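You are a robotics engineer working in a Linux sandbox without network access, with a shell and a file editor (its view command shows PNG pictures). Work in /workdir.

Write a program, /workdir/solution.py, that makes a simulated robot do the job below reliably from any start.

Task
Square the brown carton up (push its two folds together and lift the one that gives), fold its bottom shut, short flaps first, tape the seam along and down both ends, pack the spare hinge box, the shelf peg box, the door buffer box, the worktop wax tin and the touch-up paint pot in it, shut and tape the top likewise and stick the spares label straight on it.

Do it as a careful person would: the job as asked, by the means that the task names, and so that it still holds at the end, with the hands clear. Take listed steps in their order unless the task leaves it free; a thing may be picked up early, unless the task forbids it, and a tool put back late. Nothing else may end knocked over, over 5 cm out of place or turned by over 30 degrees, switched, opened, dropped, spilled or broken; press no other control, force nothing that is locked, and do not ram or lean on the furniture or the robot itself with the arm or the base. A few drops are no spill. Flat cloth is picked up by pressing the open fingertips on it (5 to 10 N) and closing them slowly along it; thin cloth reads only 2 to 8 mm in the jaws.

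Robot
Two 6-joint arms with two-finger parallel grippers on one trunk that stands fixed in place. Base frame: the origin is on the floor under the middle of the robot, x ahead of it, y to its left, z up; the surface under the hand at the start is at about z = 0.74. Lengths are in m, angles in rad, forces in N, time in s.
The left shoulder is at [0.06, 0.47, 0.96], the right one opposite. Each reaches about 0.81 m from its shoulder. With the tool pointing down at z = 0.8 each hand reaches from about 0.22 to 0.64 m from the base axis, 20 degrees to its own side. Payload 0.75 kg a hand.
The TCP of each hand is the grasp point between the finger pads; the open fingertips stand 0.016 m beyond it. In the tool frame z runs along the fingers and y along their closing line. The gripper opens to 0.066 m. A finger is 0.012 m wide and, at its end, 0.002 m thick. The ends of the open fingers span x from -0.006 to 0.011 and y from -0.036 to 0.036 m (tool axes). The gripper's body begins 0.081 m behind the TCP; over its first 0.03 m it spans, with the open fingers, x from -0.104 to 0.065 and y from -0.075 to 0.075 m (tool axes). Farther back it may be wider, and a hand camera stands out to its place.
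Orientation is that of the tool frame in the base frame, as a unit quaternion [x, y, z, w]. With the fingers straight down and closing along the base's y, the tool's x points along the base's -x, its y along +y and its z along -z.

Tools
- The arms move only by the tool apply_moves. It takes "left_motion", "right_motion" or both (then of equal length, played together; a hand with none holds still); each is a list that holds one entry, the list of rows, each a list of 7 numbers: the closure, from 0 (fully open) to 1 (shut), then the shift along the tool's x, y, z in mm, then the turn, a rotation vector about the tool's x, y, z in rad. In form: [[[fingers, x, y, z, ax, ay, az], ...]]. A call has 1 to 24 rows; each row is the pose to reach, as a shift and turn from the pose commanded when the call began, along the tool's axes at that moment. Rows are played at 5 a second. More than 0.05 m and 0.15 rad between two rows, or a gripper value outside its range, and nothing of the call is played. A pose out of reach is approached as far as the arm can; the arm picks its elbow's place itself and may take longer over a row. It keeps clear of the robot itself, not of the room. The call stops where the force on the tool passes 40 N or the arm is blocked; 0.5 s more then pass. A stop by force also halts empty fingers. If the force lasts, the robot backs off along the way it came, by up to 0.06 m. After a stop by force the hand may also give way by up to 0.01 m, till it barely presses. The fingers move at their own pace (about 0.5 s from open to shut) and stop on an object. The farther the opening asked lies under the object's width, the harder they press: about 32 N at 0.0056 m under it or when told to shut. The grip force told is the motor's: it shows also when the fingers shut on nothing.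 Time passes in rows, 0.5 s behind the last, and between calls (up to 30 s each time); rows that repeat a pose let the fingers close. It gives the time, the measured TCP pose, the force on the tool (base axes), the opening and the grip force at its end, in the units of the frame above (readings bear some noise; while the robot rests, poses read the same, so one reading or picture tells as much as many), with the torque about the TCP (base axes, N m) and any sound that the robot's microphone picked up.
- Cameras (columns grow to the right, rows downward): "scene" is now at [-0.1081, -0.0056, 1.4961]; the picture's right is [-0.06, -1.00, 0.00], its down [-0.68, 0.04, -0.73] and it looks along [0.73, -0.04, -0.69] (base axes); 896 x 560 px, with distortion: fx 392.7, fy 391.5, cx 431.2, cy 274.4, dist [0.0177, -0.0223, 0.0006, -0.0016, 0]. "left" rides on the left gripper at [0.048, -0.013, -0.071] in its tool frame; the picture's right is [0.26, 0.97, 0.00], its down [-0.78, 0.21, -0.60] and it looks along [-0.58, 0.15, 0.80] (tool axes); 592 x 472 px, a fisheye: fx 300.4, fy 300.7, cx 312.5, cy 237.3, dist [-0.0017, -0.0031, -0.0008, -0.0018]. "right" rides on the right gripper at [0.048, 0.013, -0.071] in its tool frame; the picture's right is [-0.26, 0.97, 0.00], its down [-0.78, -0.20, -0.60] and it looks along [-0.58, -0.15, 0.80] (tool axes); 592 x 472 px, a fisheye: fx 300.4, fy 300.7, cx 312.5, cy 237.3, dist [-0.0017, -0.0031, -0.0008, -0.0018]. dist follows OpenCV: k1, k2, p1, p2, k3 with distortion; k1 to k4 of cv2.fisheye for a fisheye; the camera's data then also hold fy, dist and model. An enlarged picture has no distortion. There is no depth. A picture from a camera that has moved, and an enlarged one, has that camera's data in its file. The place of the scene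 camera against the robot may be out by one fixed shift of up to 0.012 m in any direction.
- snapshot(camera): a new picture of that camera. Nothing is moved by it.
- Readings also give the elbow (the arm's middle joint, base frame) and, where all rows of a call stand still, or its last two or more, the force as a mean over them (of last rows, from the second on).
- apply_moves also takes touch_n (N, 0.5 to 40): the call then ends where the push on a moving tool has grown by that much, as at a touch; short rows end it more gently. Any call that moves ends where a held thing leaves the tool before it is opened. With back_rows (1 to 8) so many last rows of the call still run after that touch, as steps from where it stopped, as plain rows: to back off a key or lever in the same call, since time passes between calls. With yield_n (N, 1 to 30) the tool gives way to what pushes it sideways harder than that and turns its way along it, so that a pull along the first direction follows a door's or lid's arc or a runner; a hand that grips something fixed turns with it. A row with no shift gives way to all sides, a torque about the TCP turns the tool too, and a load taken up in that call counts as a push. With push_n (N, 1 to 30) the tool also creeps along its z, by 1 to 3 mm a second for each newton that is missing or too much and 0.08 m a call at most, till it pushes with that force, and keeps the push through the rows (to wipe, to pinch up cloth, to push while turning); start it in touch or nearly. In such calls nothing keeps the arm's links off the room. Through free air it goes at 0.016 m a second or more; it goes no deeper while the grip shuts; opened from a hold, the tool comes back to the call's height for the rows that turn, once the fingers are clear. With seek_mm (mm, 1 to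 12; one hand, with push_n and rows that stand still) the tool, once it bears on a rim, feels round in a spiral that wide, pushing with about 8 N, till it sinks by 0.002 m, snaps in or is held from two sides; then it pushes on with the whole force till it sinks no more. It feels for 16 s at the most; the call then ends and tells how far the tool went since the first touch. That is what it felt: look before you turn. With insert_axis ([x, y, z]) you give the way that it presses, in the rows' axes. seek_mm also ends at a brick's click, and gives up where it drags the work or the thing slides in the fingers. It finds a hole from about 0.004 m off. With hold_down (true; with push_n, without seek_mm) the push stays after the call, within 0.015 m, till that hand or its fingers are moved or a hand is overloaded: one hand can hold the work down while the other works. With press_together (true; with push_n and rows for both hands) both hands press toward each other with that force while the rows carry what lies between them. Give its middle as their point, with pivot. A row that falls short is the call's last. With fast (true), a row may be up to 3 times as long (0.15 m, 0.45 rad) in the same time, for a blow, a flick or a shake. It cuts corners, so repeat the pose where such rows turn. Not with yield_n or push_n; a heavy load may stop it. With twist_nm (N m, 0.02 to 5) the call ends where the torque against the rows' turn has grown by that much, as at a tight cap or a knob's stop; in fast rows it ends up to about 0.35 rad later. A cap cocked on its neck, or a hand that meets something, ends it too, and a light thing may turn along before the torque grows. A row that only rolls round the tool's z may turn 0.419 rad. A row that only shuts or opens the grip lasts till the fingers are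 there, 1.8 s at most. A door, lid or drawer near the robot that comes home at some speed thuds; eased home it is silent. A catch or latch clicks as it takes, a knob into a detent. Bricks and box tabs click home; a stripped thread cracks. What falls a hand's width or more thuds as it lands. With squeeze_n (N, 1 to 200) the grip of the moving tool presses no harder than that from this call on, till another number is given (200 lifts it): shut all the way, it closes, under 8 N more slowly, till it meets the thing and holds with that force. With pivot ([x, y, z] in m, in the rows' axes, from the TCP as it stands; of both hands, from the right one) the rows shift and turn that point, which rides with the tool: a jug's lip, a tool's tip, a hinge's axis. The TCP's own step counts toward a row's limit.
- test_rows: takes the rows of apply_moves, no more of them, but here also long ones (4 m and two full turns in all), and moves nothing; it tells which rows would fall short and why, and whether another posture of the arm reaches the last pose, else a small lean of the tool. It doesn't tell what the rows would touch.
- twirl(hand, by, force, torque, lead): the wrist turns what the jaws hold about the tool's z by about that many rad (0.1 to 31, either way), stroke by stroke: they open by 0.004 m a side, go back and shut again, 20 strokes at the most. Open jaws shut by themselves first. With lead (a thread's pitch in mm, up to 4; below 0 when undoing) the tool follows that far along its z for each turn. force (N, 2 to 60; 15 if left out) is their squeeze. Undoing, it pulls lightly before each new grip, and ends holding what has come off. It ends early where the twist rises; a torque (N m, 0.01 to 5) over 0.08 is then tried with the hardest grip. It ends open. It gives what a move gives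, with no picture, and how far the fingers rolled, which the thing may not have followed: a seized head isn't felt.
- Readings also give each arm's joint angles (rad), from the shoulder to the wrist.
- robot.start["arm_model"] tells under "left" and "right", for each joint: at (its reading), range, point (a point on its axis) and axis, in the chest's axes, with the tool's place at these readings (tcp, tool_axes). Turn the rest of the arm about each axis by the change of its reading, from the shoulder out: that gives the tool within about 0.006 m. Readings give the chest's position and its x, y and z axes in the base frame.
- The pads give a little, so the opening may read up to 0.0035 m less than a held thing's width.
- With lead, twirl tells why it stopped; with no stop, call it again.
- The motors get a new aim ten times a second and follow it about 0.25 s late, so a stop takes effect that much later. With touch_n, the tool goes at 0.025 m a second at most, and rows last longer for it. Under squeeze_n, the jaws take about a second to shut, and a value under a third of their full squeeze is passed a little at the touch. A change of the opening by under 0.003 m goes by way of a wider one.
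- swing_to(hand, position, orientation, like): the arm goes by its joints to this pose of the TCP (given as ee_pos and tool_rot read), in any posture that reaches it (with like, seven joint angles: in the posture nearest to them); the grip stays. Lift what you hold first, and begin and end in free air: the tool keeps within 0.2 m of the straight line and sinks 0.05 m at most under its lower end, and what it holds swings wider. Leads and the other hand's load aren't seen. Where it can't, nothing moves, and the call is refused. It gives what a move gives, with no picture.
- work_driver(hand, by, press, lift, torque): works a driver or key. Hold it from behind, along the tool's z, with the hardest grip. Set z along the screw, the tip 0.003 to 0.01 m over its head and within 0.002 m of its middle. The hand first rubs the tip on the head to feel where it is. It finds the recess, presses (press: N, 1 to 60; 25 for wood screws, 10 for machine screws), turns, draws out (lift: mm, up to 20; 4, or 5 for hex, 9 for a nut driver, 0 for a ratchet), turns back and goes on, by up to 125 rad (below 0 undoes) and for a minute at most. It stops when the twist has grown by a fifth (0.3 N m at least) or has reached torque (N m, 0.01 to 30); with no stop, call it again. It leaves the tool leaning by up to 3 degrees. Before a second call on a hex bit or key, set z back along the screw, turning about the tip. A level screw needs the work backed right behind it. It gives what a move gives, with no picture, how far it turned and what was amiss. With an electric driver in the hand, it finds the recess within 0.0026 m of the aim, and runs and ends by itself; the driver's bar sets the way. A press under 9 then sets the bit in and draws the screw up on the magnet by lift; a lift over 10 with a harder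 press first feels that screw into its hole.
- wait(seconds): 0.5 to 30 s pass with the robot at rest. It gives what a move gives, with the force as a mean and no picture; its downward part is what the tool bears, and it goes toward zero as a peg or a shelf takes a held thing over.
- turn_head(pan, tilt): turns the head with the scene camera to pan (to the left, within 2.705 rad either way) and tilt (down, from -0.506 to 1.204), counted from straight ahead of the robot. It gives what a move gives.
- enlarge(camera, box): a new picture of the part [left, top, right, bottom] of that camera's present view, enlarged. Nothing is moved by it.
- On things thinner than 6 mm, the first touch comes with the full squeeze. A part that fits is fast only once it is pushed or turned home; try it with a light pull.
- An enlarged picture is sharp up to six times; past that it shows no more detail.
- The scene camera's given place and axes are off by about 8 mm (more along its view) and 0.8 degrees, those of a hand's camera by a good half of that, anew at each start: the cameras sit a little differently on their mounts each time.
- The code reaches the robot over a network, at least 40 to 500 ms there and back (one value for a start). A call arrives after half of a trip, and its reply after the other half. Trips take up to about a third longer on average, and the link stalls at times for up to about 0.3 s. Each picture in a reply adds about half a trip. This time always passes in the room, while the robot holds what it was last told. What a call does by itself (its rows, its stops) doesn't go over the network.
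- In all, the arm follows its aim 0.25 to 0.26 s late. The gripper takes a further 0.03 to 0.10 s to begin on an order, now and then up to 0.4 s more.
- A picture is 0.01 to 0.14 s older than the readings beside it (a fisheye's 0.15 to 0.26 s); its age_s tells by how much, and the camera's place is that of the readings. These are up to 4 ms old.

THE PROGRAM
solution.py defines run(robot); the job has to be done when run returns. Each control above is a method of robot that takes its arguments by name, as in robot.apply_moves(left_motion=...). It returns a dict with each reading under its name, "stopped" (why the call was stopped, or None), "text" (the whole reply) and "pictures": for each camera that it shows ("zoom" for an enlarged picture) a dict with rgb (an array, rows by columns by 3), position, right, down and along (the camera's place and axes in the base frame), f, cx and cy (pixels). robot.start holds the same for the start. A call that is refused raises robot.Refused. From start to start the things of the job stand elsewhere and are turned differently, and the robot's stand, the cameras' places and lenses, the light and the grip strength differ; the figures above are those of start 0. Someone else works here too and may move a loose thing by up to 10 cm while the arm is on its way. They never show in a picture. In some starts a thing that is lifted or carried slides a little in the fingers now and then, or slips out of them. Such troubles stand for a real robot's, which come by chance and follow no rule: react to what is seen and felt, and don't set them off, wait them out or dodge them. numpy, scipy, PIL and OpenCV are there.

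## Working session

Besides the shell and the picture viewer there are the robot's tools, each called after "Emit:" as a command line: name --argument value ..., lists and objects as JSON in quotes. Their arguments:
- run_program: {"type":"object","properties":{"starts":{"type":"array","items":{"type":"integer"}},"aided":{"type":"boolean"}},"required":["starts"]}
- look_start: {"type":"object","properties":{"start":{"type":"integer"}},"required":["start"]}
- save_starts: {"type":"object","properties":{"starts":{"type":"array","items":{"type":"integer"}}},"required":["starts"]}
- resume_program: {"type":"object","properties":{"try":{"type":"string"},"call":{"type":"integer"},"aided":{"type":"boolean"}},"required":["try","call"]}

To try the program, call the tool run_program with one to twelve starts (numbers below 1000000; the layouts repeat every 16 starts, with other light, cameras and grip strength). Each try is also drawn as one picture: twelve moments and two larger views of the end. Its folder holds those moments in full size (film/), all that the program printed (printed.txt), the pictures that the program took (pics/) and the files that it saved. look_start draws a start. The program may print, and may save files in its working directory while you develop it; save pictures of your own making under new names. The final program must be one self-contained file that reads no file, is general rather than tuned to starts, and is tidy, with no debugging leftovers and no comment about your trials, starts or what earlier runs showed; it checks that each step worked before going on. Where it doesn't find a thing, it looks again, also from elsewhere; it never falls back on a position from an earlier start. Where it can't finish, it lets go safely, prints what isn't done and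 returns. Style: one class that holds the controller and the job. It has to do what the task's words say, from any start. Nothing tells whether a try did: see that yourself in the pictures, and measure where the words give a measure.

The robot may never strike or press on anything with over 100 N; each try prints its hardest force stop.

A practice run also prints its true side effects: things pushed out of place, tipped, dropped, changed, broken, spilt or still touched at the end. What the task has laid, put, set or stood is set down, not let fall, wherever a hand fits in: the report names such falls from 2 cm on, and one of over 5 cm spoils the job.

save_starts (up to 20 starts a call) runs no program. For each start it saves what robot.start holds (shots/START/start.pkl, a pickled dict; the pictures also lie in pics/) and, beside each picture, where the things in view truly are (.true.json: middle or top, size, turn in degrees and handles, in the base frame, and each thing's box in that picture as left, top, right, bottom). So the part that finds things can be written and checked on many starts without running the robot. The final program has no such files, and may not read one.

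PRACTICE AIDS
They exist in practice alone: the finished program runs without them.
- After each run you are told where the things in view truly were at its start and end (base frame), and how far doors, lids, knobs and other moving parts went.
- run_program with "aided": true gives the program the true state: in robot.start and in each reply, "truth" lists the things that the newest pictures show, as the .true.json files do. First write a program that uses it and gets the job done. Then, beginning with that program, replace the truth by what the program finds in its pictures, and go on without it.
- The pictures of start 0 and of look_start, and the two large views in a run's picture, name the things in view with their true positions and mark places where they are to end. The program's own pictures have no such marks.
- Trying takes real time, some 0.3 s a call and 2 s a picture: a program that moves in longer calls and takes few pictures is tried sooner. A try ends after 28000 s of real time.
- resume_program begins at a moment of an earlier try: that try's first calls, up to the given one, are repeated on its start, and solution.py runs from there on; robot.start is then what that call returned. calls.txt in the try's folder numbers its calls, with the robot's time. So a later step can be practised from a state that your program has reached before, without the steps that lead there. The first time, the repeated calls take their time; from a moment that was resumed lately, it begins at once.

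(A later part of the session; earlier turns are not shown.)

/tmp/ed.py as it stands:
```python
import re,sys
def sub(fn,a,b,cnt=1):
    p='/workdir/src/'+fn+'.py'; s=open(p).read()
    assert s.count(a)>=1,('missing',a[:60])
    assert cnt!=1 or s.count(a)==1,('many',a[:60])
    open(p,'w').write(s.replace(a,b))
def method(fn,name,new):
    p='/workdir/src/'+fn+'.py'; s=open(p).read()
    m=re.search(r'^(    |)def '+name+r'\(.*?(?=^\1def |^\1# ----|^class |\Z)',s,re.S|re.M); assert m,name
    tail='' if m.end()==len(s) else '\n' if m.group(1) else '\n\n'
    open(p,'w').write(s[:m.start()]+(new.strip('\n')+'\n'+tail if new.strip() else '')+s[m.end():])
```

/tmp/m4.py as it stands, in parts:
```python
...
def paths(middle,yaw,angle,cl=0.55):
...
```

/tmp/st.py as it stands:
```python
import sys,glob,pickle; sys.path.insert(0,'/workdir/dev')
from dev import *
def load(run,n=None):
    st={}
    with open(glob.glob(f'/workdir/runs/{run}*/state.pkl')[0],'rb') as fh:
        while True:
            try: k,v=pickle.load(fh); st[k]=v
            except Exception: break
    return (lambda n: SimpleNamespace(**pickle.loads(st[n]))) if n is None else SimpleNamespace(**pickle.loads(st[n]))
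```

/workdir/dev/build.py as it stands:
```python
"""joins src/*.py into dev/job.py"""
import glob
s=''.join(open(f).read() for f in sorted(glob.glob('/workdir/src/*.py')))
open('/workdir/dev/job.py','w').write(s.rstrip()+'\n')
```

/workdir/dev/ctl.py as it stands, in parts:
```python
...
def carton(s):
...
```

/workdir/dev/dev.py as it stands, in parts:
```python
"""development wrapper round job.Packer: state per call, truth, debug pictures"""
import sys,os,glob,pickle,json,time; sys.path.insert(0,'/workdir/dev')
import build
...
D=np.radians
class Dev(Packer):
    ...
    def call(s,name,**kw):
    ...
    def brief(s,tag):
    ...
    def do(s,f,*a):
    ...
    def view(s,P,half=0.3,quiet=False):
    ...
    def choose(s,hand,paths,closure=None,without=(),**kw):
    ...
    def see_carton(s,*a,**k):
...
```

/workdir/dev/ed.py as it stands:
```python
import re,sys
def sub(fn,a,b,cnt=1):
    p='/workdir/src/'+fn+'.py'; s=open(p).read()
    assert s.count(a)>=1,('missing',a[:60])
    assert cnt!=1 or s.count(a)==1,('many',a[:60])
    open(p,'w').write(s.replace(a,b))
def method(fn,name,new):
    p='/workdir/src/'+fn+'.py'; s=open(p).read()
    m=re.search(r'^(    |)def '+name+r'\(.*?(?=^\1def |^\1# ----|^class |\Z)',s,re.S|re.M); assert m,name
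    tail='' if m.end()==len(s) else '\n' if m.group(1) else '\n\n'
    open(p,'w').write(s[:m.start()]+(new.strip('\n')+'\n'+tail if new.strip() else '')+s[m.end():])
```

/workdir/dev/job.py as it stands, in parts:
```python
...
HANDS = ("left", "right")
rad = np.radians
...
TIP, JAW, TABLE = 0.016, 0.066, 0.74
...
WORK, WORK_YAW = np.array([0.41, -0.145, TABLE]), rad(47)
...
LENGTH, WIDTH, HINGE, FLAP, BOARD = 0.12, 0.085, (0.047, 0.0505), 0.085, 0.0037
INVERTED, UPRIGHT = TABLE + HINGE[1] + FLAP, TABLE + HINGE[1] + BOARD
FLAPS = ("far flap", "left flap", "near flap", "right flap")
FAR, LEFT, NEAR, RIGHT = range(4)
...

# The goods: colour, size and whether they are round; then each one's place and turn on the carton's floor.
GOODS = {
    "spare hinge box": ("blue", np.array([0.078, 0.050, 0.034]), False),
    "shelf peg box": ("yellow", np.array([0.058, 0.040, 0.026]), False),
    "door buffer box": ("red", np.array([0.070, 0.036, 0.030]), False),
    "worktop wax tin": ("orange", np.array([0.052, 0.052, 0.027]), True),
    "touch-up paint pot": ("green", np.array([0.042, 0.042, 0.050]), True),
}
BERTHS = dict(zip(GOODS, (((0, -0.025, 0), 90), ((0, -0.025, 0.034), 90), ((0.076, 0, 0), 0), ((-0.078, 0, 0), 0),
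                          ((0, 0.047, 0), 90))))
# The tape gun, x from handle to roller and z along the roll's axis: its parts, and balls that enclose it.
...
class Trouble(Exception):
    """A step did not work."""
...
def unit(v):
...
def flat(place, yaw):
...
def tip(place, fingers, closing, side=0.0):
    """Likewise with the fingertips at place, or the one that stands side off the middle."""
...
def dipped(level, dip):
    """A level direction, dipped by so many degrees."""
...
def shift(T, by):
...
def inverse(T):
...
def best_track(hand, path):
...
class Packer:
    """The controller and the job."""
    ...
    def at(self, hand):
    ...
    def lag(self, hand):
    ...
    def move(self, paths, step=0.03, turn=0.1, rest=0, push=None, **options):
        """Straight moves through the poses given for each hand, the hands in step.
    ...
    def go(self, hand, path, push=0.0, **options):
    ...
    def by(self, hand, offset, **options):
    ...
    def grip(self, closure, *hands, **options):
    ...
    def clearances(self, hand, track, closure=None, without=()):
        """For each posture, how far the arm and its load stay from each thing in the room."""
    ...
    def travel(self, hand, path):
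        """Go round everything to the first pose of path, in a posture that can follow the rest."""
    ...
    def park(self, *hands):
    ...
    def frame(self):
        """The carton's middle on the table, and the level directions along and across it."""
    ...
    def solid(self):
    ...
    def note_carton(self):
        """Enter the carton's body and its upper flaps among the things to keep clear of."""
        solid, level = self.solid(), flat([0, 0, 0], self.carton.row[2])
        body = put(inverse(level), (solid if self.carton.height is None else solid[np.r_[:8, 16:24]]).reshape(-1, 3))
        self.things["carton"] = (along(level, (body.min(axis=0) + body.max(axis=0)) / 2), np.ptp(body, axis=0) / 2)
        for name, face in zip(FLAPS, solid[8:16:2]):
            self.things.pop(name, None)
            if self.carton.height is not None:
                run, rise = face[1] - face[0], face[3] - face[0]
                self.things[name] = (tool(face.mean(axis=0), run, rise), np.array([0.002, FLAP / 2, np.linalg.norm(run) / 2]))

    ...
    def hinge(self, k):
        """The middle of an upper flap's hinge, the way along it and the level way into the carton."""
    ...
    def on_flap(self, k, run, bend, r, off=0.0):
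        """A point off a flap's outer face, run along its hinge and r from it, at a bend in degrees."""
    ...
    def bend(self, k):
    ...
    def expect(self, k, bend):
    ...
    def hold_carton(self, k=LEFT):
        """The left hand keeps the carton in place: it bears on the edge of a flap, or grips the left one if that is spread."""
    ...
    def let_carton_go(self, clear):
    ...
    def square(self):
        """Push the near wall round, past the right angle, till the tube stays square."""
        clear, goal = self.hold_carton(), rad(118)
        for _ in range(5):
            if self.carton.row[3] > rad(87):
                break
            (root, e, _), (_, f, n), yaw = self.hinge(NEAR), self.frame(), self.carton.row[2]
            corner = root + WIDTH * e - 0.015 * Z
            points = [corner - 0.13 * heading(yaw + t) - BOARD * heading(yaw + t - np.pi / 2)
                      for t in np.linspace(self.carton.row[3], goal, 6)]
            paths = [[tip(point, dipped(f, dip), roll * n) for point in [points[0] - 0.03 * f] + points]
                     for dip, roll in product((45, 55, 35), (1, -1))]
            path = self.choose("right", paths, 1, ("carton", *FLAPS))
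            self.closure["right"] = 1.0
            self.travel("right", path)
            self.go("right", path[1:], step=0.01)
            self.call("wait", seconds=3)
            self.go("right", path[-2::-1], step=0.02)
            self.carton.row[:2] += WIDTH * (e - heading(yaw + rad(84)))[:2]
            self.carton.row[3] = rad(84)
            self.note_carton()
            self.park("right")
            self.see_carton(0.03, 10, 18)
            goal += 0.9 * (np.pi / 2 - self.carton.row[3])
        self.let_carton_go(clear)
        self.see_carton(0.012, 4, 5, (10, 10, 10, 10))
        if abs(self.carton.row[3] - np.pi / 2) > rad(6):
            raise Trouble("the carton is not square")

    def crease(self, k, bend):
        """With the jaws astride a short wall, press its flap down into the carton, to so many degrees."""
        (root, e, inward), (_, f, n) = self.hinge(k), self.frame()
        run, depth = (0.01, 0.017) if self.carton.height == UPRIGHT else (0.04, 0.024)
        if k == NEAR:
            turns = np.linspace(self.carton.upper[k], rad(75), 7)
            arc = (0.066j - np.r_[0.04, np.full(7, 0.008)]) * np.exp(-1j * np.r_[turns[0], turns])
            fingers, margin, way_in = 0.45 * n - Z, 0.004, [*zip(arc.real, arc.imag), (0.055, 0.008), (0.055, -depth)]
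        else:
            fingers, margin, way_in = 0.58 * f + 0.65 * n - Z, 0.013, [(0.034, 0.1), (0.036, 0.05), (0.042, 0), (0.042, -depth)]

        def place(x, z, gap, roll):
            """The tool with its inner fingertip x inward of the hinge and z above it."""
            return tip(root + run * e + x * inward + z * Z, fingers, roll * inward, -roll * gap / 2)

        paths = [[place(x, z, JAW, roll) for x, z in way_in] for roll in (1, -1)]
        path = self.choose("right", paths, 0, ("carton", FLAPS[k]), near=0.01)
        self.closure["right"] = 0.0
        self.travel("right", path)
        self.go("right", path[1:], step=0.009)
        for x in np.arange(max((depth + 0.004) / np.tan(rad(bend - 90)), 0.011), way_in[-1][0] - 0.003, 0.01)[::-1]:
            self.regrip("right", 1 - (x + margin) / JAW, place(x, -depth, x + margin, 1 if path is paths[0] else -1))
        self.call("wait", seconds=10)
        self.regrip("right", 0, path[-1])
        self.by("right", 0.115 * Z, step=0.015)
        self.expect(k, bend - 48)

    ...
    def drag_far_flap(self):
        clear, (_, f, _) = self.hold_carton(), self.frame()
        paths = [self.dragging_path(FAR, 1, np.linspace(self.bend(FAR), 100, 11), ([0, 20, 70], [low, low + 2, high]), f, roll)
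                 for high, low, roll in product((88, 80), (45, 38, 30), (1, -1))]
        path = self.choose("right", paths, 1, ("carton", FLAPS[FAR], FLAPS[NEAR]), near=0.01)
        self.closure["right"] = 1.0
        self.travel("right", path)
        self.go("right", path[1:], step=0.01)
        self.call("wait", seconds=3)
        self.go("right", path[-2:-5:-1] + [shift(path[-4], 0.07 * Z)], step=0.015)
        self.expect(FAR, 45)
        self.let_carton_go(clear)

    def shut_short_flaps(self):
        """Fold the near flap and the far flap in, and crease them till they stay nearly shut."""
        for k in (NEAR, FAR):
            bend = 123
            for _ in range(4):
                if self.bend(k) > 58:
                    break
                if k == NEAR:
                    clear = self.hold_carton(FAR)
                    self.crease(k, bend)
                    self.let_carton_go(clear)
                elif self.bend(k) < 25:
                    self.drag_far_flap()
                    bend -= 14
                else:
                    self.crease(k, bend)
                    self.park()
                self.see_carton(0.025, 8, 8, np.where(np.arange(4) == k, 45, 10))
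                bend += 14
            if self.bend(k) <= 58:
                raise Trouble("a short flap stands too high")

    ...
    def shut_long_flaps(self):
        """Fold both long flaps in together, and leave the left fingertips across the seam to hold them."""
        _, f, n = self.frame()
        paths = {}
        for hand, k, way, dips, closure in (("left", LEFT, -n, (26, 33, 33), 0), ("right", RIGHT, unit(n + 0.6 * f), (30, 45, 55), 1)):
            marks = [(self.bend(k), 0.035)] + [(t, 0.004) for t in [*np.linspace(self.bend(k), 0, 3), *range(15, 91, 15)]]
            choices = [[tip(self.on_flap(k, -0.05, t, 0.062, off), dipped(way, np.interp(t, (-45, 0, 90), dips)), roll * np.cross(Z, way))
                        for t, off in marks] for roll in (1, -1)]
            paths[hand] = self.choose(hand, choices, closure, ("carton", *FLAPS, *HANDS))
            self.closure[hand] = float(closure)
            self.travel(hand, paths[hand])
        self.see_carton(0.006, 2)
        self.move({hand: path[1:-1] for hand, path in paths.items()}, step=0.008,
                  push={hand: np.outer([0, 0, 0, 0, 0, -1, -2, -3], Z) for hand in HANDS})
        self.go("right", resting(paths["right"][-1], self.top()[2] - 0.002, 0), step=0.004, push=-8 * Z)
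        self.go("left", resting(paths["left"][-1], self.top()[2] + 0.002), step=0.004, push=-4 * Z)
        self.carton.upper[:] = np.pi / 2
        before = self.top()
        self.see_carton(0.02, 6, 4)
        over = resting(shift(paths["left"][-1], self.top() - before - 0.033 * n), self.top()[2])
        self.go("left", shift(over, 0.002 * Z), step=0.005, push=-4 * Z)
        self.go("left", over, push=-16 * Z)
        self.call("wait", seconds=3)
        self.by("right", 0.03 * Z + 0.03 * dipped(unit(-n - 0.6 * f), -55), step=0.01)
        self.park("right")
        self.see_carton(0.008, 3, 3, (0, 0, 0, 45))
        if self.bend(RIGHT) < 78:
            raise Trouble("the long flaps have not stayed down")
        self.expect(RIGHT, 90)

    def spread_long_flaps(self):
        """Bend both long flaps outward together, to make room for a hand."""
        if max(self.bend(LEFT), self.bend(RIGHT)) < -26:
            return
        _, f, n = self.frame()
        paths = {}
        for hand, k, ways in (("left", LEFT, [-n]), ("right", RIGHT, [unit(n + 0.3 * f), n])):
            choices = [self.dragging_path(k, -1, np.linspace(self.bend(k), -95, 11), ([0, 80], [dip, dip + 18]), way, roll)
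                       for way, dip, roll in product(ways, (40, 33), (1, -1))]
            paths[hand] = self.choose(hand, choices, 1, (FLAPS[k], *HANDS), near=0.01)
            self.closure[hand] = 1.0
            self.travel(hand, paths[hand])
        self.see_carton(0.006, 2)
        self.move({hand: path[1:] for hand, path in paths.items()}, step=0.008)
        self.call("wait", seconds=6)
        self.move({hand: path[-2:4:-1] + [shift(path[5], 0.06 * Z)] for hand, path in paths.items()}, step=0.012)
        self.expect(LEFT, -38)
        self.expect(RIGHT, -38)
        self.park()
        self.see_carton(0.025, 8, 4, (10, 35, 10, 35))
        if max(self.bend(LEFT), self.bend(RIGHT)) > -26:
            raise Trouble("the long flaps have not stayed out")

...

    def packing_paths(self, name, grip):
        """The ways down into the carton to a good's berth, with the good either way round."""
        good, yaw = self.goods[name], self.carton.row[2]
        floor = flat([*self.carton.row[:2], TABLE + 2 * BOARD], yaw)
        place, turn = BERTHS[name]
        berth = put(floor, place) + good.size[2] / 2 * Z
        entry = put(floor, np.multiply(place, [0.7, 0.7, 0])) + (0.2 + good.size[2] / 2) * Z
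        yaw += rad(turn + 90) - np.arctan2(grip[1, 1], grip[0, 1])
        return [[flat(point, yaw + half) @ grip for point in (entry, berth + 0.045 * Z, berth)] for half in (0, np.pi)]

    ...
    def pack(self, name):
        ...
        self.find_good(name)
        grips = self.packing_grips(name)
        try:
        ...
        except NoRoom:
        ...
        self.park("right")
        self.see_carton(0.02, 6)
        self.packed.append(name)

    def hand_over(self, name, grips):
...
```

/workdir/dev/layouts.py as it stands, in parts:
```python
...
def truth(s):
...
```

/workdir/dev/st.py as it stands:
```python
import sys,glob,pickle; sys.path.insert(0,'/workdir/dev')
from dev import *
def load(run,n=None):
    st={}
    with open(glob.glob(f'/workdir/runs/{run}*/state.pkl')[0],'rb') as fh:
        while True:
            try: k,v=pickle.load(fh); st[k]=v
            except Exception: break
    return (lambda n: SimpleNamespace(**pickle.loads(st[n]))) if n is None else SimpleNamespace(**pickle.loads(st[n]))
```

```bash
cd /workdir; python3 - <<'EOF'
import sys; sys.path.insert(0,'/workdir/dev')
from ed import *
sub('70_flaps','''        self.call("wait", seconds=10)
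''','')
sub('70_flaps','''        self.call("wait", seconds=3)
        self.go("right", path[-2:-5:-1]''','''        self.go("right", path[-2:-5:-1]''')
sub('70_flaps','self.expect(k, bend - 48)','self.expect(k, 0.6 * bend)')
EOF
cat > solution.py <<'EOF'
import sys; sys.path.insert(0,'/workdir/dev')
from dev import *
def run(robot):
    s=Dev(robot,('095_start13',361))
    V=lambda t:(s.view(WORK+0.15*Z,0.3,True), s.brief(t))
    for b in (136,141,146,152):
        for k in (NEAR,FAR):
            s.carton.upper[k]=D(70); s.crease(k,b); s.park(); s.carton.upper[k]=D(82); s.see_carton(0.02,6,4)
        _,f,n=s.frame(); paths={}
        for hand,k,way,dips,closure in (("left",LEFT,-n,(26,33,33),0),("right",RIGHT,unit(n+0.6*f),(30,45,55),1)):
            marks=[(0,0.035)]+[(t,0.004) for t in (0,15,30)]
            ch=[[tip(s.on_flap(k,-0.05,t,0.062,off),dipped(way,np.interp(t,(-45,0,90),dips)),roll*np.cross(Z,way)) for t,off in marks] for roll in (1,-1)]
            paths[hand]=s.choose(hand,ch,closure,("carton",*FLAPS,*HANDS)); s.closure[hand]=float(closure); s.travel(hand,paths[hand])
        s.move({h:p[1:] for h,p in paths.items()},step=0.008); V('pushed')
        s.move({h:p[-1] for h,p in paths.items()},push={'left':-6*n,'right':6*n}); V('harder')
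        s.move({h:p[0] for h,p in paths.items()},step=0.008); s.park(); s.see_carton(0.03,8,4,(0,20,0,20))
        if s.bend(LEFT)>10: break
EOF
```

```text
(no output)
```

Emit:
resume_program --try "095_start13" --call 361 --aided true

```text
start 13: the program ran to its end; ended at 1176 s after 140 calls; force stops 0; side effects: none; picture: runs/097_start13/film.png
truly, at the start (base frame, m): brown carton middle [0.487, -0.142, 0.742], turned -112.0 degrees; spare hinge box middle [0.392, 0.192, 0.757], turned 100.0 degrees; brown carton inside top [0.445, -0.126, 0.828], turned -112.0 degrees; shelf peg box middle [0.338, 0.027, 0.753], turned -52.0 degrees; door buffer box middle [0.494, 0.179, 0.755], turned -62.0 degrees; worktop wax tin middle [0.37, 0.286, 0.753], turned -118.0 degrees; touch-up paint pot middle [0.48, 0.069, 0.765], turned -167.0 degrees; spares label middle [0.609, 0.121, 0.815], turned -94.0 degrees; brown carton left bottom flap middle [0.416, -0.076, 0.749], turned to 0.0 degrees (shut 90.0, open 0.0); brown carton front bottom flap middle [0.399, -0.107, 0.742], turned to 0.0 degrees (shut 90.0, open 0.0); brown carton back bottom flap middle [0.337, -0.265, 0.752], turned to 0.0 degrees (shut 90.0, open 0.0); brown carton left wall middle [0.499, -0.109, 0.749], turned to 2.0 degrees (shut 90.0, open 0.0); label feeder middle [0.635, 0.119, 0.777], turned -94.0 degrees; brown carton back wall middle [0.424, -0.3, 0.752], turned to 178.0 degrees (shut 90.0, open 0.0); brown carton left top flap middle [0.583, -0.143, 0.749], turned to 0.0 degrees (shut 90.0, open 0.0); brown carton front top flap middle [0.574, -0.177, 0.742], turned to 0.0 degrees (shut 90.0, open 0.0)
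truly, at the end (base frame, m): brown carton middle [0.398, -0.054, 0.876], turned -142.0 degrees; spare hinge box middle [0.392, 0.192, 0.757], turned 100.0 degrees; shelf peg box middle [0.46, 0.38, 0.753], turned -134.0 degrees; door buffer box middle [0.494, 0.179, 0.755], turned -62.0 degrees; worktop wax tin middle [0.37, 0.286, 0.753], turned -118.0 degrees; touch-up paint pot middle [0.561, 0.278, 0.765], turned -169.0 degrees; spares label middle [0.609, 0.121, 0.815], turned -94.0 degrees
truly, parts that move: brown carton left bottom flap turns from 90 (shut) to 0 (open) degrees: 0 at the start, 0 to 137.8 on the way, 83.8 at the end; brown carton front bottom flap turns from 90 (shut) to 0 (open) degrees: 0 at the start, -1 to 26.4 on the way, 11.3 at the end; brown carton back bottom flap turns from 90 (shut) to 0 (open) degrees: 0 at the start, -1.4 to 23.1 on the way, 9.3 at the end; brown carton left wall turns from 90 (shut) to 0 (open) degrees: 2 at the start, 2 to 90.2 on the way, 88.7 at the end; brown carton back wall turns from 90 (shut) to 0 (open) degrees: 178 at the start, 89.8 to 178 on the way, 91.3 at the end; brown carton left top flap turns from 90 (shut) to 0 (open) degrees: 0 at the start, 0 to 0 on the way, 0 at the end; brown carton front top flap turns from 90 (shut) to 0 (open) degrees: 0 at the start, 0 to 1.9 on the way, 1.9 at the end; brown carton right bottom flap turns from 90 (shut) to 0 (open) degrees: 74.6 at the start, 74.6 to 149.7 on the way, 87.2 at the end
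[374] C 0.413 -0.148 47 88 f0.36 e0,-1,-0 wNone t90 |76/- -1/- 82/- -4/-
[385] C 0.420 -0.138 44 87 f0.35 e1,-0,0 wNone t90 |82/- -1/- 82/- -4/-
391 pushed e-2,16,-1 w90.2 t90 [79 14 81 11] l[-6,-3,4]F[-10,15,4] r[18,-24,-1]F[12,-9,2]
393 harder e-3,16,0 w90.2 t90 [79 15 81 12] l[-5,-3,4]F[-12,17,3] r[18,-24,-2]F[12,-11,3]
[398] C 0.422 -0.143 45 88 f0.33 e1,-1,1 wNone t90 |82/- 2/- 82/- 0/-
[409] C 0.418 -0.145 45 87 f0.34 e1,-0,0 wNone t90 |82/- 2/- 82/- 0/-
[419] C 0.425 -0.133 42 87 f0.32 e1,-0,0 wNone t90 |82/- 2/- 82/- 0/-
424 pushed e-0,11,0 w89.9 t90 [83 22 84 14] l[-2,-3,2]F[-6,7,1] r[12,-18,-1]F[8,-5,2]
426 harder e-0,11,0 w90.0 t90 [84 24 84 22] l[-1,-5,2]F[-6,9,0] r[8,-13,-3]F[8,-6,-1]
[430] C 0.427 -0.137 43 88 f0.33 e2,-1,1 wNone t90 |82/- 8/- 82/- 7/-
[443] C 0.430 -0.135 42 88 f0.33 e3,-1,0 wNone t90 |82/- 8/- 82/- 7/-
[455] C 0.438 -0.125 39 87 f0.32 e3,-1,0 wNone t90 |82/- 8/- 82/- 7/-
460 pushed e-1,12,-1 w89.1 t90 [86 23 87 18] l[4,-2,-1]F[-5,9,0] r[12,-15,2]F[6,-4,4]
462 harder e-0,12,-1 w89.2 t90 [86 25 87 23] l[5,-3,-1]F[-6,8,1] r[8,-12,1]F[8,-5,0]
[467] C 0.439 -0.130 40 89 f0.34 e2,-1,-0 wNone t90 |82/- 10/- 82/- 8/-
[478] C 0.441 -0.130 41 88 f0.34 e3,-1,1 wNone t90 |82/- 10/- 82/- 8/-
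[489] C 0.450 -0.120 38 87 f0.32 e4,-1,-0 wNone t90 |82/- 10/- 82/- 8/-
494 pushed e-1,9,-1 w88.5 t90 [87 24 87 18] l[6,-1,0]F[-5,7,1] r[11,-14,2]F[5,-4,1]
496 harder e-1,10,-0 w88.6 t90 [87 26 87 23] l[7,-2,0]F[-5,7,1] r[8,-10,1]F[5,-5,0]
[501] C 0.453 -0.125 38 89 f0.34 e3,-2,0 wNone t90 |82/- 10/- 82/- 9/-
```

```bash
cd /workdir/dev; cat > /tmp/t.py <<'EOF'
import sys; sys.path.insert(0,'/workdir/dev')
from st import *
st=load('095',361); s=Packer.__new__(Packer); s.__dict__.update(st.__dict__)
s.carton.row[:]=[*WORK[:2],WORK_YAW,np.pi/2]; 
for H,up in ((INVERTED,[50,0,85,0]),(UPRIGHT,[50,-38,85,-38])):
  s.carton.height=H; s.carton.upper[:]=D(up); s.note_carton()
  for k in (FAR,NEAR):
    (root,e,inward),(_,f,n)=s.hinge(k),s.frame()
    for depth in (0.024,0.032,0.04):
        res=[]
        for a,b,run,roll in product((0.58,0.45,0.3,0.15) if k==FAR else (0,),(0.2,0.35,0.45,0.55,0.65,0.8),(0.01,0.025,0.04,0.05),(1,-1)):
            fingers=a*f+b*n-Z
            way=[(0.034,0.1),(0.036,0.05),(0.042,0),(0.042,-depth)] if k==FAR else [(0.03,0.06),(0.055,0.008),(0.055,-depth)]
            path=[tip(root+run*e+x*inward+z*Z,fingers,roll*inward,-roll*JAW/2) for x,z in way]+[tip(root+run*e+0.015*inward-depth*Z,fingers,roll*inward,-roll*0.012)]
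            room,tr=best_track('right',path)
            if room>0.06:
                c=s.clearances('right',tr,0,('table','carton',FLAPS[k],'left')).min()
                res.append((round(c*1000),a,b,run,roll,round(room,2)))
        print(H==UPRIGHT,k,depth,sorted(res,reverse=True)[:3], sorted([r for r in res if r[0]>2],key=lambda r:(r[1],-r[0]))[:1])
EOF
OMP_NUM_THREADS=1 python3 /tmp/t.py | sed 's/np.float64//g'
```

```text
False 0 0.024 [(17, 0.45, 0.65, 0.05, 1, (0.39)), (15, 0.45, 0.55, 0.04, 1, (0.4)), (13, 0.58, 0.65, 0.05, 1, (0.58))] [(17, 0.45, 0.65, 0.05, 1, (0.39))]
False 0 0.032 [(11, 0.45, 0.65, 0.05, 1, (0.39)), (10, 0.45, 0.55, 0.04, 1, (0.4)), (8, 0.58, 0.65, 0.05, 1, (0.58))] [(11, 0.45, 0.65, 0.05, 1, (0.39))]
False 0 0.04 [(8, 0.45, 0.45, 0.025, 1, (0.39)), (7, 0.45, 0.65, 0.05, 1, (0.39)), (6, 0.45, 0.55, 0.04, 1, (0.4))] [(8, 0.45, 0.45, 0.025, 1, (0.39))]
False 2 0.024 [(19, 0, 0.55, 0.04, -1, (0.75)), (17, 0, 0.65, 0.05, -1, (0.74)), (13, 0, 0.55, 0.05, -1, (0.76))] [(19, 0, 0.55, 0.04, -1, (0.75))]
False 2 0.032 [(14, 0, 0.55, 0.04, -1, (0.75)), (13, 0, 0.65, 0.05, -1, (0.74)), (10, 0, 0.45, 0.025, -1, (0.76))] [(14, 0, 0.55, 0.04, -1, (0.75))]
False 2 0.04 [(10, 0, 0.65, 0.05, -1, (0.74)), (10, 0, 0.45, 0.025, -1, (0.76)), (9, 0, 0.55, 0.04, -1, (0.75))] [(10, 0, 0.45, 0.025, -1, (0.76))]
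True 0 0.024 [(44, 0.15, 0.35, 0.04, 1, (0.11)), (43, 0.3, 0.35, 0.04, 1, (0.41)), (42, 0.15, 0.2, 0.025, 1, (0.11))] [(44, 0.15, 0.35, 0.04, 1, (0.11))]
True 0 0.032 [(44, 0.15, 0.35, 0.04, 1, (0.11)), (42, 0.3, 0.35, 0.04, 1, (0.4)), (40, 0.45, 0.35, 0.04, 1, (0.48))] [(44, 0.15, 0.35, 0.04, 1, (0.11))]
True 0 0.04 [(40, 0.15, 0.35, 0.04, 1, (0.11)), (39, 0.3, 0.35, 0.04, 1, (0.39)), (36, 0.45, 0.35, 0.04, 1, (0.47))] [(40, 0.15, 0.35, 0.04, 1, (0.11))]
True 2 0.024 [(45, 0, 0.35, 0.04, -1, (0.81)), (42, 0, 0.2, 0.025, -1, (0.81)), (41, 0, 0.45, 0.04, -1, (0.82))] [(45, 0, 0.35, 0.04, -1, (0.81))]
True 2 0.032 [(45, 0, 0.35, 0.04, -1, (0.79)), (37, 0, 0.2, 0.025, -1, (0.79)), (36, 0, 0.55, 0.05, -1, (0.8))] [(45, 0, 0.35, 0.04, -1, (0.79))]
True 2 0.04 [(40, 0, 0.35, 0.04, -1, (0.82)), (36, 0, 0.45, 0.05, -1, (0.81)), (32, 0, 0.55, 0.05, -1, (0.79))] [(40, 0, 0.35, 0.04, -1, (0.82))]
```

```bash
cd /workdir; cat > /tmp/e.py <<'EOF'
import sys; sys.path.insert(0,'/workdir/dev')
from ed import *
method('70_flaps','crease','''
    def crease(self, k):
        """With the jaws astride a short wall, press its flap far down into the carton, so that it stays shut."""
        (root, e, inward), (_, f, n) = self.hinge(k), self.frame()
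        if k == NEAR:
            turns = np.linspace(min(self.carton.upper[k], rad(70)), rad(75), 7)
            arc = (0.066j - np.r_[0.04, np.full(7, 0.008)]) * np.exp(-1j * np.r_[turns[0], turns])
            fingers, margin, way_in = 0.55 * n - Z, 0.004, [*zip(arc.real, arc.imag), (0.055, 0.008), (0.055, -0.031)]
        else:
            fingers, margin, way_in = 0.45 * f + 0.55 * n - Z, 0.013, [(0.034, 0.1), (0.036, 0.05), (0.042, 0), (0.042, -0.031)]

        def place(x, z, gap, roll):
            """The tool with its inner fingertip x inward of the hinge and z above it."""
            return tip(root + 0.04 * e + x * inward + z * Z, fingers, roll * inward, -roll * gap / 2)

        paths = [[place(x, z, JAW, roll) for x, z in way_in] for roll in (1, -1)]
        path = self.choose("right", paths, 0, ("carton", FLAPS[k]), near=0.01)
        self.closure["right"] = 0.0
        self.travel("right", path)
        self.go("right", path[1:], step=0.009, push=[0 * Z] * (len(path) - 2) + [-7 * Z])
        for x in np.arange(0.012, way_in[-1][0] - 0.003, 0.01)[::-1]:
            self.regrip("right", x + margin, place(x, -0.031, x + margin, 1 if path is paths[0] else -1), -10 * Z)
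        self.regrip("right", JAW, path[-1])
        self.by("right", 0.125 * Z, step=0.015)
        self.expect(k, 87)
''')
method('30_motion','regrip','''
    def regrip(self, hand, gap, T, push=0.0):
        """Change the opening on the way to a pose; card that slides out of the jaws meanwhile is no mishap."""
        self.closure[hand] = 1 - gap / JAW
        for _ in range(3):
            with suppress(Slip):
                return self.go(hand, T, push, step=0.003, rest=2)
''')
method('70_flaps','shut_short_flaps','''
    def shut_short_flaps(self):
        """Fold the near flap and the far flap in, and crease them till they stay shut."""
        for k in (NEAR, FAR):
            for _ in range(4):
                if self.bend(k) > 79:
                    break
                if k == FAR and self.bend(k) < 25:
                    self.drag_far_flap()
                elif k == NEAR and self.bend(k) < 45:
                    clear = self.hold_carton(FAR)
                    self.crease(k)
                    self.let_carton_go(clear)
                else:
                    self.crease(k)
                    self.park()
                self.see_carton(0.025, 8, 8, np.where(np.arange(4) == k, 45, 10))
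            if self.bend(k) <= 79:
                raise Trouble("a short flap stands too high")
''')
sub('70_flaps','''        self.move({hand: path[1:-1] for hand, path in paths.items()}, step=0.008,
                  push={hand: np.outer([0, 0, 0, 0, 0, -1, -2, -3], Z) for hand in HANDS})
''','''        push = {hand: [(t > 0) * (3 + t / 20) * dipped(inward, t) for t in (0, 0, 0, 15, 30, 45, 60, 75)]
                for hand, inward in zip(HANDS, (-n, n))}
        self.move({hand: path[1:7] for hand, path in paths.items()}, step=0.008, push={hand: push[hand][:6] for hand in HANDS})
        if (self.lag("left") - self.lag("right")) @ n > 0.032:
            self.move({hand: path[0] for hand, path in paths.items()}, step=0.01)
            self.expect(NEAR, 75)
            self.expect(FAR, 75)
            raise Trouble("the short flaps are in the way")
        self.move({hand: path[7:9] for hand, path in paths.items()}, step=0.008, push={hand: push[hand][6:] for hand in HANDS})
''')
sub('70_flaps','''        self.call("wait", seconds=3)
        self.by("right", 0.03''','''        self.by("right", 0.03''')
sub('70_flaps','''        self.call("wait", seconds=6)
''','')
sub('70_flaps','''            self.call("wait", seconds=3)
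            self.go("right", path[-2::-1]''','''            self.go("right", path[-2::-1]''')
sub('00_head','''BERTHS = dict(zip(GOODS, (((0, -0.025, 0), 90), ((0, -0.025, 0.034), 90), ((0.076, 0, 0), 0), ((-0.078, 0, 0), 0),
                          ((0, 0.047, 0), 90))))''','''BERTHS = dict(zip(GOODS, np.array([(0, -33, -3), (0, -33, 31), (0, -33, 57), (37, 42, 0), (-17, 49, 0)]) / 1000))''')
sub('00_head',"""then each one's place and turn on the carton's floor.""","""then their places in the carton, out of the short flaps' way.""")
method('80_pack','packing_paths','''
    def berth(self, name, offset=(1, 1, 1)):
        """Where a good is to stand, lying across the carton."""
        floor = flat([*self.carton.row[:2], TABLE + 2 * BOARD + GOODS[name][1][2] / 2], self.carton.row[2])
        return floor @ flat(BERTHS[name] * offset, np.pi / 2)

    def packing_paths(self, name, grip):
        """The ways down into the carton to a good's berth, with the good either way round."""
        way = [shift(self.berth(name, (0.7, 0.7, 0)), 0.2 * Z), shift(self.berth(name), 0.045 * Z), self.berth(name)]
        turn = np.pi / 2 - np.arctan2(grip[1, 1], grip[0, 1])
        return [[T @ flat([0, 0, 0], turn + half) @ grip for T in way] for half in (0, np.pi)]
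''')
sub('80_pack','''        self.see_carton(0.02, 6)
        self.packed.append(name)''','''        self.packed.append(name)
        self.see_carton(0.02, 6)''')
sub('60_carton','''        for name, face in zip(FLAPS, solid[8:16:2]):''','''        self.things.update({name: (self.berth(name), GOODS[name][1] / 2) for name in self.packed})
        for name, face in zip(FLAPS, solid[8:16:2]):''')
sub('60_carton',"""Enter the carton's body and its upper flaps among""","""Enter the carton's body, its contents and its upper flaps among""")
EOF
python3 /tmp/e.py; cat > solution.py <<'EOF'
import sys; sys.path.insert(0,'/workdir/dev')
from dev import *
def run(robot):
    s=Dev(robot,('091_start13',297))
    s.do(s.shut_short_flaps)
    s.do(s.slide,WORK,WORK_YAW)
    Dev.watch=(WORK+0.15*Z,0.3)
    s.do(s.shut_long_flaps)
EOF
```

```text
(no output)
```

Emit:
resume_program --try "091_start13" --call 297 --aided true

```text
start 13: the program ran to its end; ended at 862 s after 95 calls; force stops 0; side effects: spares carton back bottom is still touched; spares carton front bottom is still touched; picture: runs/098_start13/film.png
truly, at the start (base frame, m): brown carton middle [0.487, -0.142, 0.742], turned -112.0 degrees; spare hinge box middle [0.392, 0.192, 0.757], turned 100.0 degrees; brown carton inside top [0.445, -0.126, 0.828], turned -112.0 degrees; shelf peg box middle [0.338, 0.027, 0.753], turned -52.0 degrees; door buffer box middle [0.494, 0.179, 0.755], turned -62.0 degrees; worktop wax tin middle [0.37, 0.286, 0.753], turned -118.0 degrees; touch-up paint pot middle [0.48, 0.069, 0.765], turned -167.0 degrees; spares label middle [0.609, 0.121, 0.815], turned -94.0 degrees; brown carton left bottom flap middle [0.416, -0.076, 0.749], turned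 to 0.0 degrees (shut 90.0, open 0.0); brown carton front bottom flap middle [0.399, -0.107, 0.742], turned to 0.0 degrees (shut 90.0, open 0.0); brown carton back bottom flap middle [0.337, -0.265, 0.752], turned to 0.0 degrees (shut 90.0, open 0.0); brown carton left wall middle [0.499, -0.109, 0.749], turned to 2.0 degrees (shut 90.0, open 0.0); label feeder middle [0.635, 0.119, 0.777], turned -94.0 degrees; brown carton back wall middle [0.424, -0.3, 0.752], turned to 178.0 degrees (shut 90.0, open 0.0); brown carton left top flap middle [0.583, -0.143, 0.749], turned to 0.0 degrees (shut 90.0, open 0.0); brown carton front top flap middle [0.574, -0.177, 0.742], turned to 0.0 degrees (shut 90.0, open 0.0)
truly, at the end (base frame, m): brown carton middle [0.347, -0.089, 0.876], turned -132.0 degrees; spare hinge box middle [0.392, 0.192, 0.757], turned 100.0 degrees; shelf peg box middle [0.46, 0.38, 0.753], turned -134.0 degrees; door buffer box middle [0.494, 0.179, 0.755], turned -62.0 degrees; worktop wax tin middle [0.37, 0.286, 0.753], turned -118.0 degrees; touch-up paint pot middle [0.561, 0.278, 0.765], turned -169.0 degrees; spares label middle [0.609, 0.121, 0.815], turned -94.0 degrees; brown carton right bottom flap middle [0.357, -0.208, 0.917], turned to 97.8 degrees (shut 90.0, open 0.0); brown carton front bottom flap middle [0.379, -0.118, 0.928], turned to 88.1 degrees (shut 90.0, open 0.0); brown carton back bottom flap middle [0.441, -0.18, 0.927], turned to 90.6 degrees (shut 90.0, open 0.0); brown carton right wall middle [0.328, -0.239, 0.876], turned to 88.5 degrees (shut 90.0, open 0.0); brown carton back wall middle [0.473, -0.209, 0.876], turned to 91.5 degrees (shut 90.0, open 0.0); brown carton left bottom flap middle [0.462, -0.09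, 0.921], turned to 93.4 degrees (shut 90.0, open 0.0); brown carton right top flap middle [0.328, -0.239, 0.786], turned to 0.0 degrees (shut 90.0, open 0.0); brown carton left wall middle [0.492, -0.059, 0.876], turned to 88.5 degrees (shut 90.0, open 0.0); brown carton front top flap middle [0.349, -0.09, 0.783], turned to 2.9 degrees (shut 90.0, open 0.0)
truly, parts that move: brown carton left bottom flap turns from 90 (shut) to 0 (open) degrees: 0 at the start, -0.9 to 160 on the way, 93.4 at the end; brown carton front bottom flap turns from 90 (shut) to 0 (open) degrees: 0 at the start, -0.5 to 88.1 on the way, 88.1 at the end; brown carton back bottom flap turns from 90 (shut) to 0 (open) degrees: 0 at the start, -1.5 to 90.6 on the way, 90.6 at the end; brown carton left wall turns from 90 (shut) to 0 (open) degrees: 2 at the start, 2 to 89.7 on the way, 88.5 at the end; brown carton back wall turns from 90 (shut) to 0 (open) degrees: 178 at the start, 90.3 to 178 on the way, 91.5 at the end; brown carton left top flap turns from 90 (shut) to 0 (open) degrees: 0 at the start, 0 to 0 on the way, 0 at the end; brown carton front top flap turns from 90 (shut) to 0 (open) degrees: 0 at the start, 0 to 2.9 on the way, 2.9 at the end; brown carton right bottom flap turns from 90 (shut) to 0 (open) degrees: 1.4 at the start, 1.4 to 163.5 on the way, 97.8 at the end
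[300] C 0.398 -0.144 42 87 f0.31 e-1,-1,-0 w85.2 t90 |-2/-0 0/-0 0/1 -2/-1
[318] C 0.396 -0.144 43 87 f0.33 e1,-0,1 wNone t90 |-2/- -0/- 108/- -4/-
[322] C 0.396 -0.144 43 87 f0.33 e0,-1,1 w87.7 t90 |-2/-0 -0/-0 108/105 -4/-1
[338] C 0.395 -0.143 42 87 f0.34 e0,-1,0 wNone t90 |48/- 0/- 98/- -3/-
[352] C 0.393 -0.119 33 87 f0.33 e1,0,-0 wNone t90 |94/- 0/- 98/- -3/-
== shut_short_flaps [352]
[359] C 0.393 -0.119 33 87 f0.31 e1,-0,-0 w87.7 t90 |94/96 0/-0 98/95 -3/-1
[370] C 0.411 -0.150 48 88 f0.34 e-0,-1,1 wNone t90 |94/- 0/- 98/- -3/-
== slide [370]
[374] C 0.412 -0.150 48 88 f0.30 e0,-1,1 w87.7 t90 |94/93 0/-0 98/95 -3/-1
377 shut_l:1568 e0,2,-0 w88.3 t90 [93 40 95 37] l[-3,-1,2]F[-5,8,3] r[4,-7,-1]F[7,-3,4]
379 shut_l:1574 e0,2,-0 w88.3 t90 [93 76 95 74] l[-4,0,0]F[-3,4,6] r[4,-7,0]F[3,-3,6]
381 shut_l:1575 e0,2,-0 w88.3 t90 [93 77 95 90] l[-4,0,-1]F[-3,4,5] r[6,-8,3]F[-1,-6,18]
383 shut_l:1576 e1,1,-0 w88.3 t90 [93 83 95 90] l[-1,-2,6]F[-1,4,5] r[5,-8,3]F[-2,-6,18]
[384] C 0.411 -0.151 49 88 f0.31 e-0,-1,1 w88.3 t90 |90/93 90/83 90/95 90/90
386 shut_l:1581 e1,-2,1 w88.4 t90 [93 86 95 90] l[-3,1,0]F[-3,4,3] r[4,-7,3]F[-1,-6,18]
388 shut_l:1582 e2,-2,1 w88.5 t90 [93 88 97 90] l[-3,1,-2]F[0,-4,16] r[4,-6,3]F[-2,-4,16]
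390 shut_l:1583 e2,-2,1 w88.5 t90 [93 88 98 91] l[-3,1,-3]F[1,-5,16] r[1,-2,-2]F[0,1,-1]
[392] C 0.411 -0.151 48 88 f0.31 e1,-2,-0 w88.5 t90 |90/93 90/88 90/98 90/91
== shut_long_flaps [392]
```

```bash
cd /workdir; cat > /tmp/e.py <<'EOF'
import sys; sys.path.insert(0,'/workdir/dev')
from ed import *
sub('00_head','[(0, -33, -3), (0, -33, 31), (0, -33, 57), (37, 42, 0), (-17, 49, 0)]','[(0, -35, -3), (0, -35, 31), (0, -35, 57), (35, 38, 0), (-19, 55, -2)]')
sub('70_flaps','''        for x in np.arange(0.012, way_in[-1][0] - 0.003, 0.01)[::-1]:''','''        nearest = 0.021 if self.carton.height == INVERTED and self.bend(k) < 65 else 0.013
        for x in np.arange(nearest, way_in[-1][0] - 0.003, 0.01)[::-1]:''')
EOF
python3 /tmp/e.py; cat > solution.py <<'EOF'
import sys; sys.path.insert(0,'/workdir/dev')
from dev import *
def run(robot):
    s=Dev(robot,('098_start13',392))
    Dev.watch=(WORK+0.12*Z-0.08*Y,0.36)
    ng=s.note_grip; Dev.SKIP+=('note_grip',)
    def ng2(g):
        ng(g); t=s.truth.get('blue tape gun'); G=s.at('right')@inverse(g)
        print('grip',(g[:3,3]*1000).round(1),np.degrees(Rotation.from_matrix(g[:3,:3]).as_rotvec()).round(1),'gun',G[:3,3].round(4),t)
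    s.note_grip=ng2
    s.do(s.tape_seam)
EOF
```

```text
(no output)
```

Emit:
resume_program --try "098_start13" --call 392 --aided true

```text
start 13: the program ran to its end; ended at 898 s after 26 calls; force stops 0; side effects: spares carton back bottom is still touched; spares carton front bottom is still touched; picture: runs/099_start13/film.png
truly, at the start (base frame, m): brown carton middle [0.487, -0.142, 0.742], turned -112.0 degrees; spare hinge box middle [0.392, 0.192, 0.757], turned 100.0 degrees; brown carton inside top [0.445, -0.126, 0.828], turned -112.0 degrees; shelf peg box middle [0.338, 0.027, 0.753], turned -52.0 degrees; door buffer box middle [0.494, 0.179, 0.755], turned -62.0 degrees; worktop wax tin middle [0.37, 0.286, 0.753], turned -118.0 degrees; touch-up paint pot middle [0.48, 0.069, 0.765], turned -167.0 degrees; spares label middle [0.609, 0.121, 0.815], turned -94.0 degrees; brown carton left bottom flap middle [0.416, -0.076, 0.749], turned to 0.0 degrees (shut 90.0, open 0.0); brown carton front bottom flap middle [0.399, -0.107, 0.742], turned to 0.0 degrees (shut 90.0, open 0.0); brown carton back bottom flap middle [0.337, -0.265, 0.752], turned to 0.0 degrees (shut 90.0, open 0.0); brown carton left wall middle [0.499, -0.109, 0.749], turned to 2.0 degrees (shut 90.0, open 0.0); label feeder middle [0.635, 0.119, 0.777], turned -94.0 degrees; brown carton back wall middle [0.424, -0.3, 0.752], turned to 178.0 degrees (shut 90.0, open 0.0); brown carton left top flap middle [0.583, -0.143, 0.749], turned to 0.0 degrees (shut 90.0, open 0.0); brown carton front top flap middle [0.574, -0.177, 0.742], turned to 0.0 degrees (shut 90.0, open 0.0)
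truly, at the end (base frame, m): brown carton middle [0.339, -0.097, 0.876], turned -132.0 degrees; spare hinge box middle [0.392, 0.192, 0.757], turned 100.0 degrees; shelf peg box middle [0.46, 0.38, 0.753], turned -134.0 degrees; door buffer box middle [0.494, 0.179, 0.755], turned -62.0 degrees; worktop wax tin middle [0.37, 0.286, 0.753], turned -118.0 degrees; touch-up paint pot middle [0.561, 0.278, 0.765], turned -169.0 degrees; spares label middle [0.609, 0.121, 0.815], turned -94.0 degrees; brown carton right bottom flap middle [0.35, -0.216, 0.919], turned to 95.2 degrees (shut 90.0, open 0.0); brown carton front bottom flap middle [0.371, -0.126, 0.929], turned to 87.9 degrees (shut 90.0, open 0.0); brown carton back bottom flap middle [0.433, -0.188, 0.927], turned to 90.5 degrees (shut 90.0, open 0.0); brown carton right wall middle [0.32, -0.247, 0.876], turned to 88.7 degrees (shut 90.0, open 0.0); blue tape gun middle [0.546, -0.595, 0.769], turned -8.0 degrees; brown carton left bottom flap middle [0.455, -0.098, 0.921], turned to 92.4 degrees (shut 90.0, open 0.0); brown carton back wall middle [0.465, -0.217, 0.876], turned to 91.3 degrees (shut 90.0, open 0.0); brown carton left wall middle [0.484, -0.067, 0.876], turned to 88.7 degrees (shut 90.0, open 0.0); brown carton right top flap middle [0.32, -0.247, 0.786], turned to 0.0 degrees (shut 90.0, open 0.0)
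truly, parts that move: brown carton left bottom flap turns from 90 (shut) to 0 (open) degrees: 0 at the start, -0.9 to 153.5 on the way, 92.4 at the end; brown carton front bottom flap turns from 90 (shut) to 0 (open) degrees: 0 at the start, -0.6 to 87.9 on the way, 87.9 at the end; brown carton back bottom flap turns from 90 (shut) to 0 (open) degrees: 0 at the start, -1.5 to 90.5 on the way, 90.5 at the end; brown carton left wall turns from 90 (shut) to 0 (open) degrees: 2 at the start, 2 to 89.7 on the way, 88.7 at the end; brown carton back wall turns from 90 (shut) to 0 (open) degrees: 178 at the start, 90.3 to 178 on the way, 91.3 at the end; brown carton left top flap turns from 90 (shut) to 0 (open) degrees: 0 at the start, 0 to 0 on the way, 0 at the end; brown carton front top flap turns from 90 (shut) to 0 (open) degrees: 0 at the start, -1.5 to 2.4 on the way, 0.1 at the end; brown carton right bottom flap turns from 90 (shut) to 0 (open) degrees: 1.4 at the start, 1.4 to 163.5 on the way, 95.2 at the end
399 back_o:828 e9,6,-0 w88.7 t90 [92 88 95 90] l[-1,2,-1]F[0,-3,15] r[1,3,1]F[2,0,0]
409 back_o:828 e9,6,-0 w88.7 t90 [92 88 95 90] l[-1,2,-1]F[0,-2,15] r[1,2,1]F[2,0,-1]
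TROUBLE tape_seam the tape gun has moved [('tape_seam', 1683), ('take_gun', 1635)]
[417]  | l [ 0.376 -0.18   0.943] e[-1.2  2.5 -1.9] 0.8d F[-1. -1. 15.] g65.9 | r [ 0.477 -0.604  0.834] e[-0.4  1.2 -0.9] 0.4d F[-0.  0.  0.] g65.3
```

```bash
cd /workdir; python3 dev/mont.py last -5 3 500; sed -n '/^def still_there/,/^def edge_field/p' src/20_vision.py; sed -n '/def look/,/def park/p;/def find_gun/,/def find_label/p' src/40_eyes.py
```

```text
/workdir/runs/099_start13 5 (1500, 628)
def still_there(view, colour, points):
    """Whether a colour fills what shows of the outline of a solid, and keeps within it."""
    mask = cv2.morphologyEx(coloured(view, colour).astype(np.uint8), cv2.MORPH_OPEN, np.ones((3, 3))) > 0
    inside, around = outline(view, points), outline(view, points, 0.02) & ~outline(view, points, 0.004)
    missing = 0.4 * (inside & ~view.hidden).sum() - (inside & mask).sum()
    return max(missing, (around & mask).sum()) < 0.04 * inside.sum()


def edge_field(view, blur):
    def look(self, middle, half):
        """An enlarged view of what lies within half of a point."""
        correction = nudge(self.camera_error, WORK)
        whole = SimpleNamespace(**{**vars(self.scene), "eye": correction @ self.scene.eye})
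        middle = np.asarray(middle, float)
        size = np.minimum(half * pixels_per_metre(whole, middle) * np.array([1, 0.8]), np.divide(whole.size, 2))
        centre = np.clip(project(whole, middle), size, whole.size - size)
        box = np.r_[centre - size, centre + size].round().astype(int).tolist()
        picture = self.call("enlarge", camera="scene", box=box)["pictures"]["zoom"]
        view = view_of(picture)
        view.eye, view.rgb, view.fields = correction @ view.eye, picture["rgb"], {}
        view.tones = tones(view.rgb) - self.table_tones
        solid = cv2.morphologyEx(coloured(view, "dark").astype(np.uint8), cv2.MORPH_OPEN, np.ones((9, 9)))
        view.hidden = cv2.dilate(solid, np.ones((9, 9))) > 0
        return view

    def park(self, *hands):
    def find_gun(self):
        def fit(view, pixels, middle):
            scale = pixels_per_metre(view, middle)
            blue = blobs(coloured(view, "bluish"), 2, (0.03 * scale) ** 2)
            away = [sight(view, part.mean(axis=0), middle[2]) - middle for part in blue]
            hubs, handles = ([k for k, d in enumerate(away) if near < np.linalg.norm(d) < far] for near, far in ((0, 0.06), (0.09, 0.17)))
            if hubs and handles:
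                parts = [(pixels, drum(0.106, 0.05) + ROLL), (blue[hubs[0]], drum(0.072, 0) + ROLL + 0.024 * Z),
                         (blue[handles[0]], block([0.124, 0.02, 0.03]) + HANDLE)]
                start = along(flat(middle, np.arctan2(*-away[handles[0]][1::-1]) - 0.2), -ROLL * [1, 1, 0])
                T, misfit = fit_outline([(view, np.eye(4), *part) for part in parts], [start], LEVEL_DOUBT)
                return T if misfit < 0.003 else None

        self.gun = self.search("tape gun", "tape", TABLE + 0.029, fit, 0.24)
        self.note_gun()

    def note_gun(self):
        for name, (middle, half) in GUN_PARTS.items():
            self.things[name] = (along(self.gun, middle), np.array(half))
```

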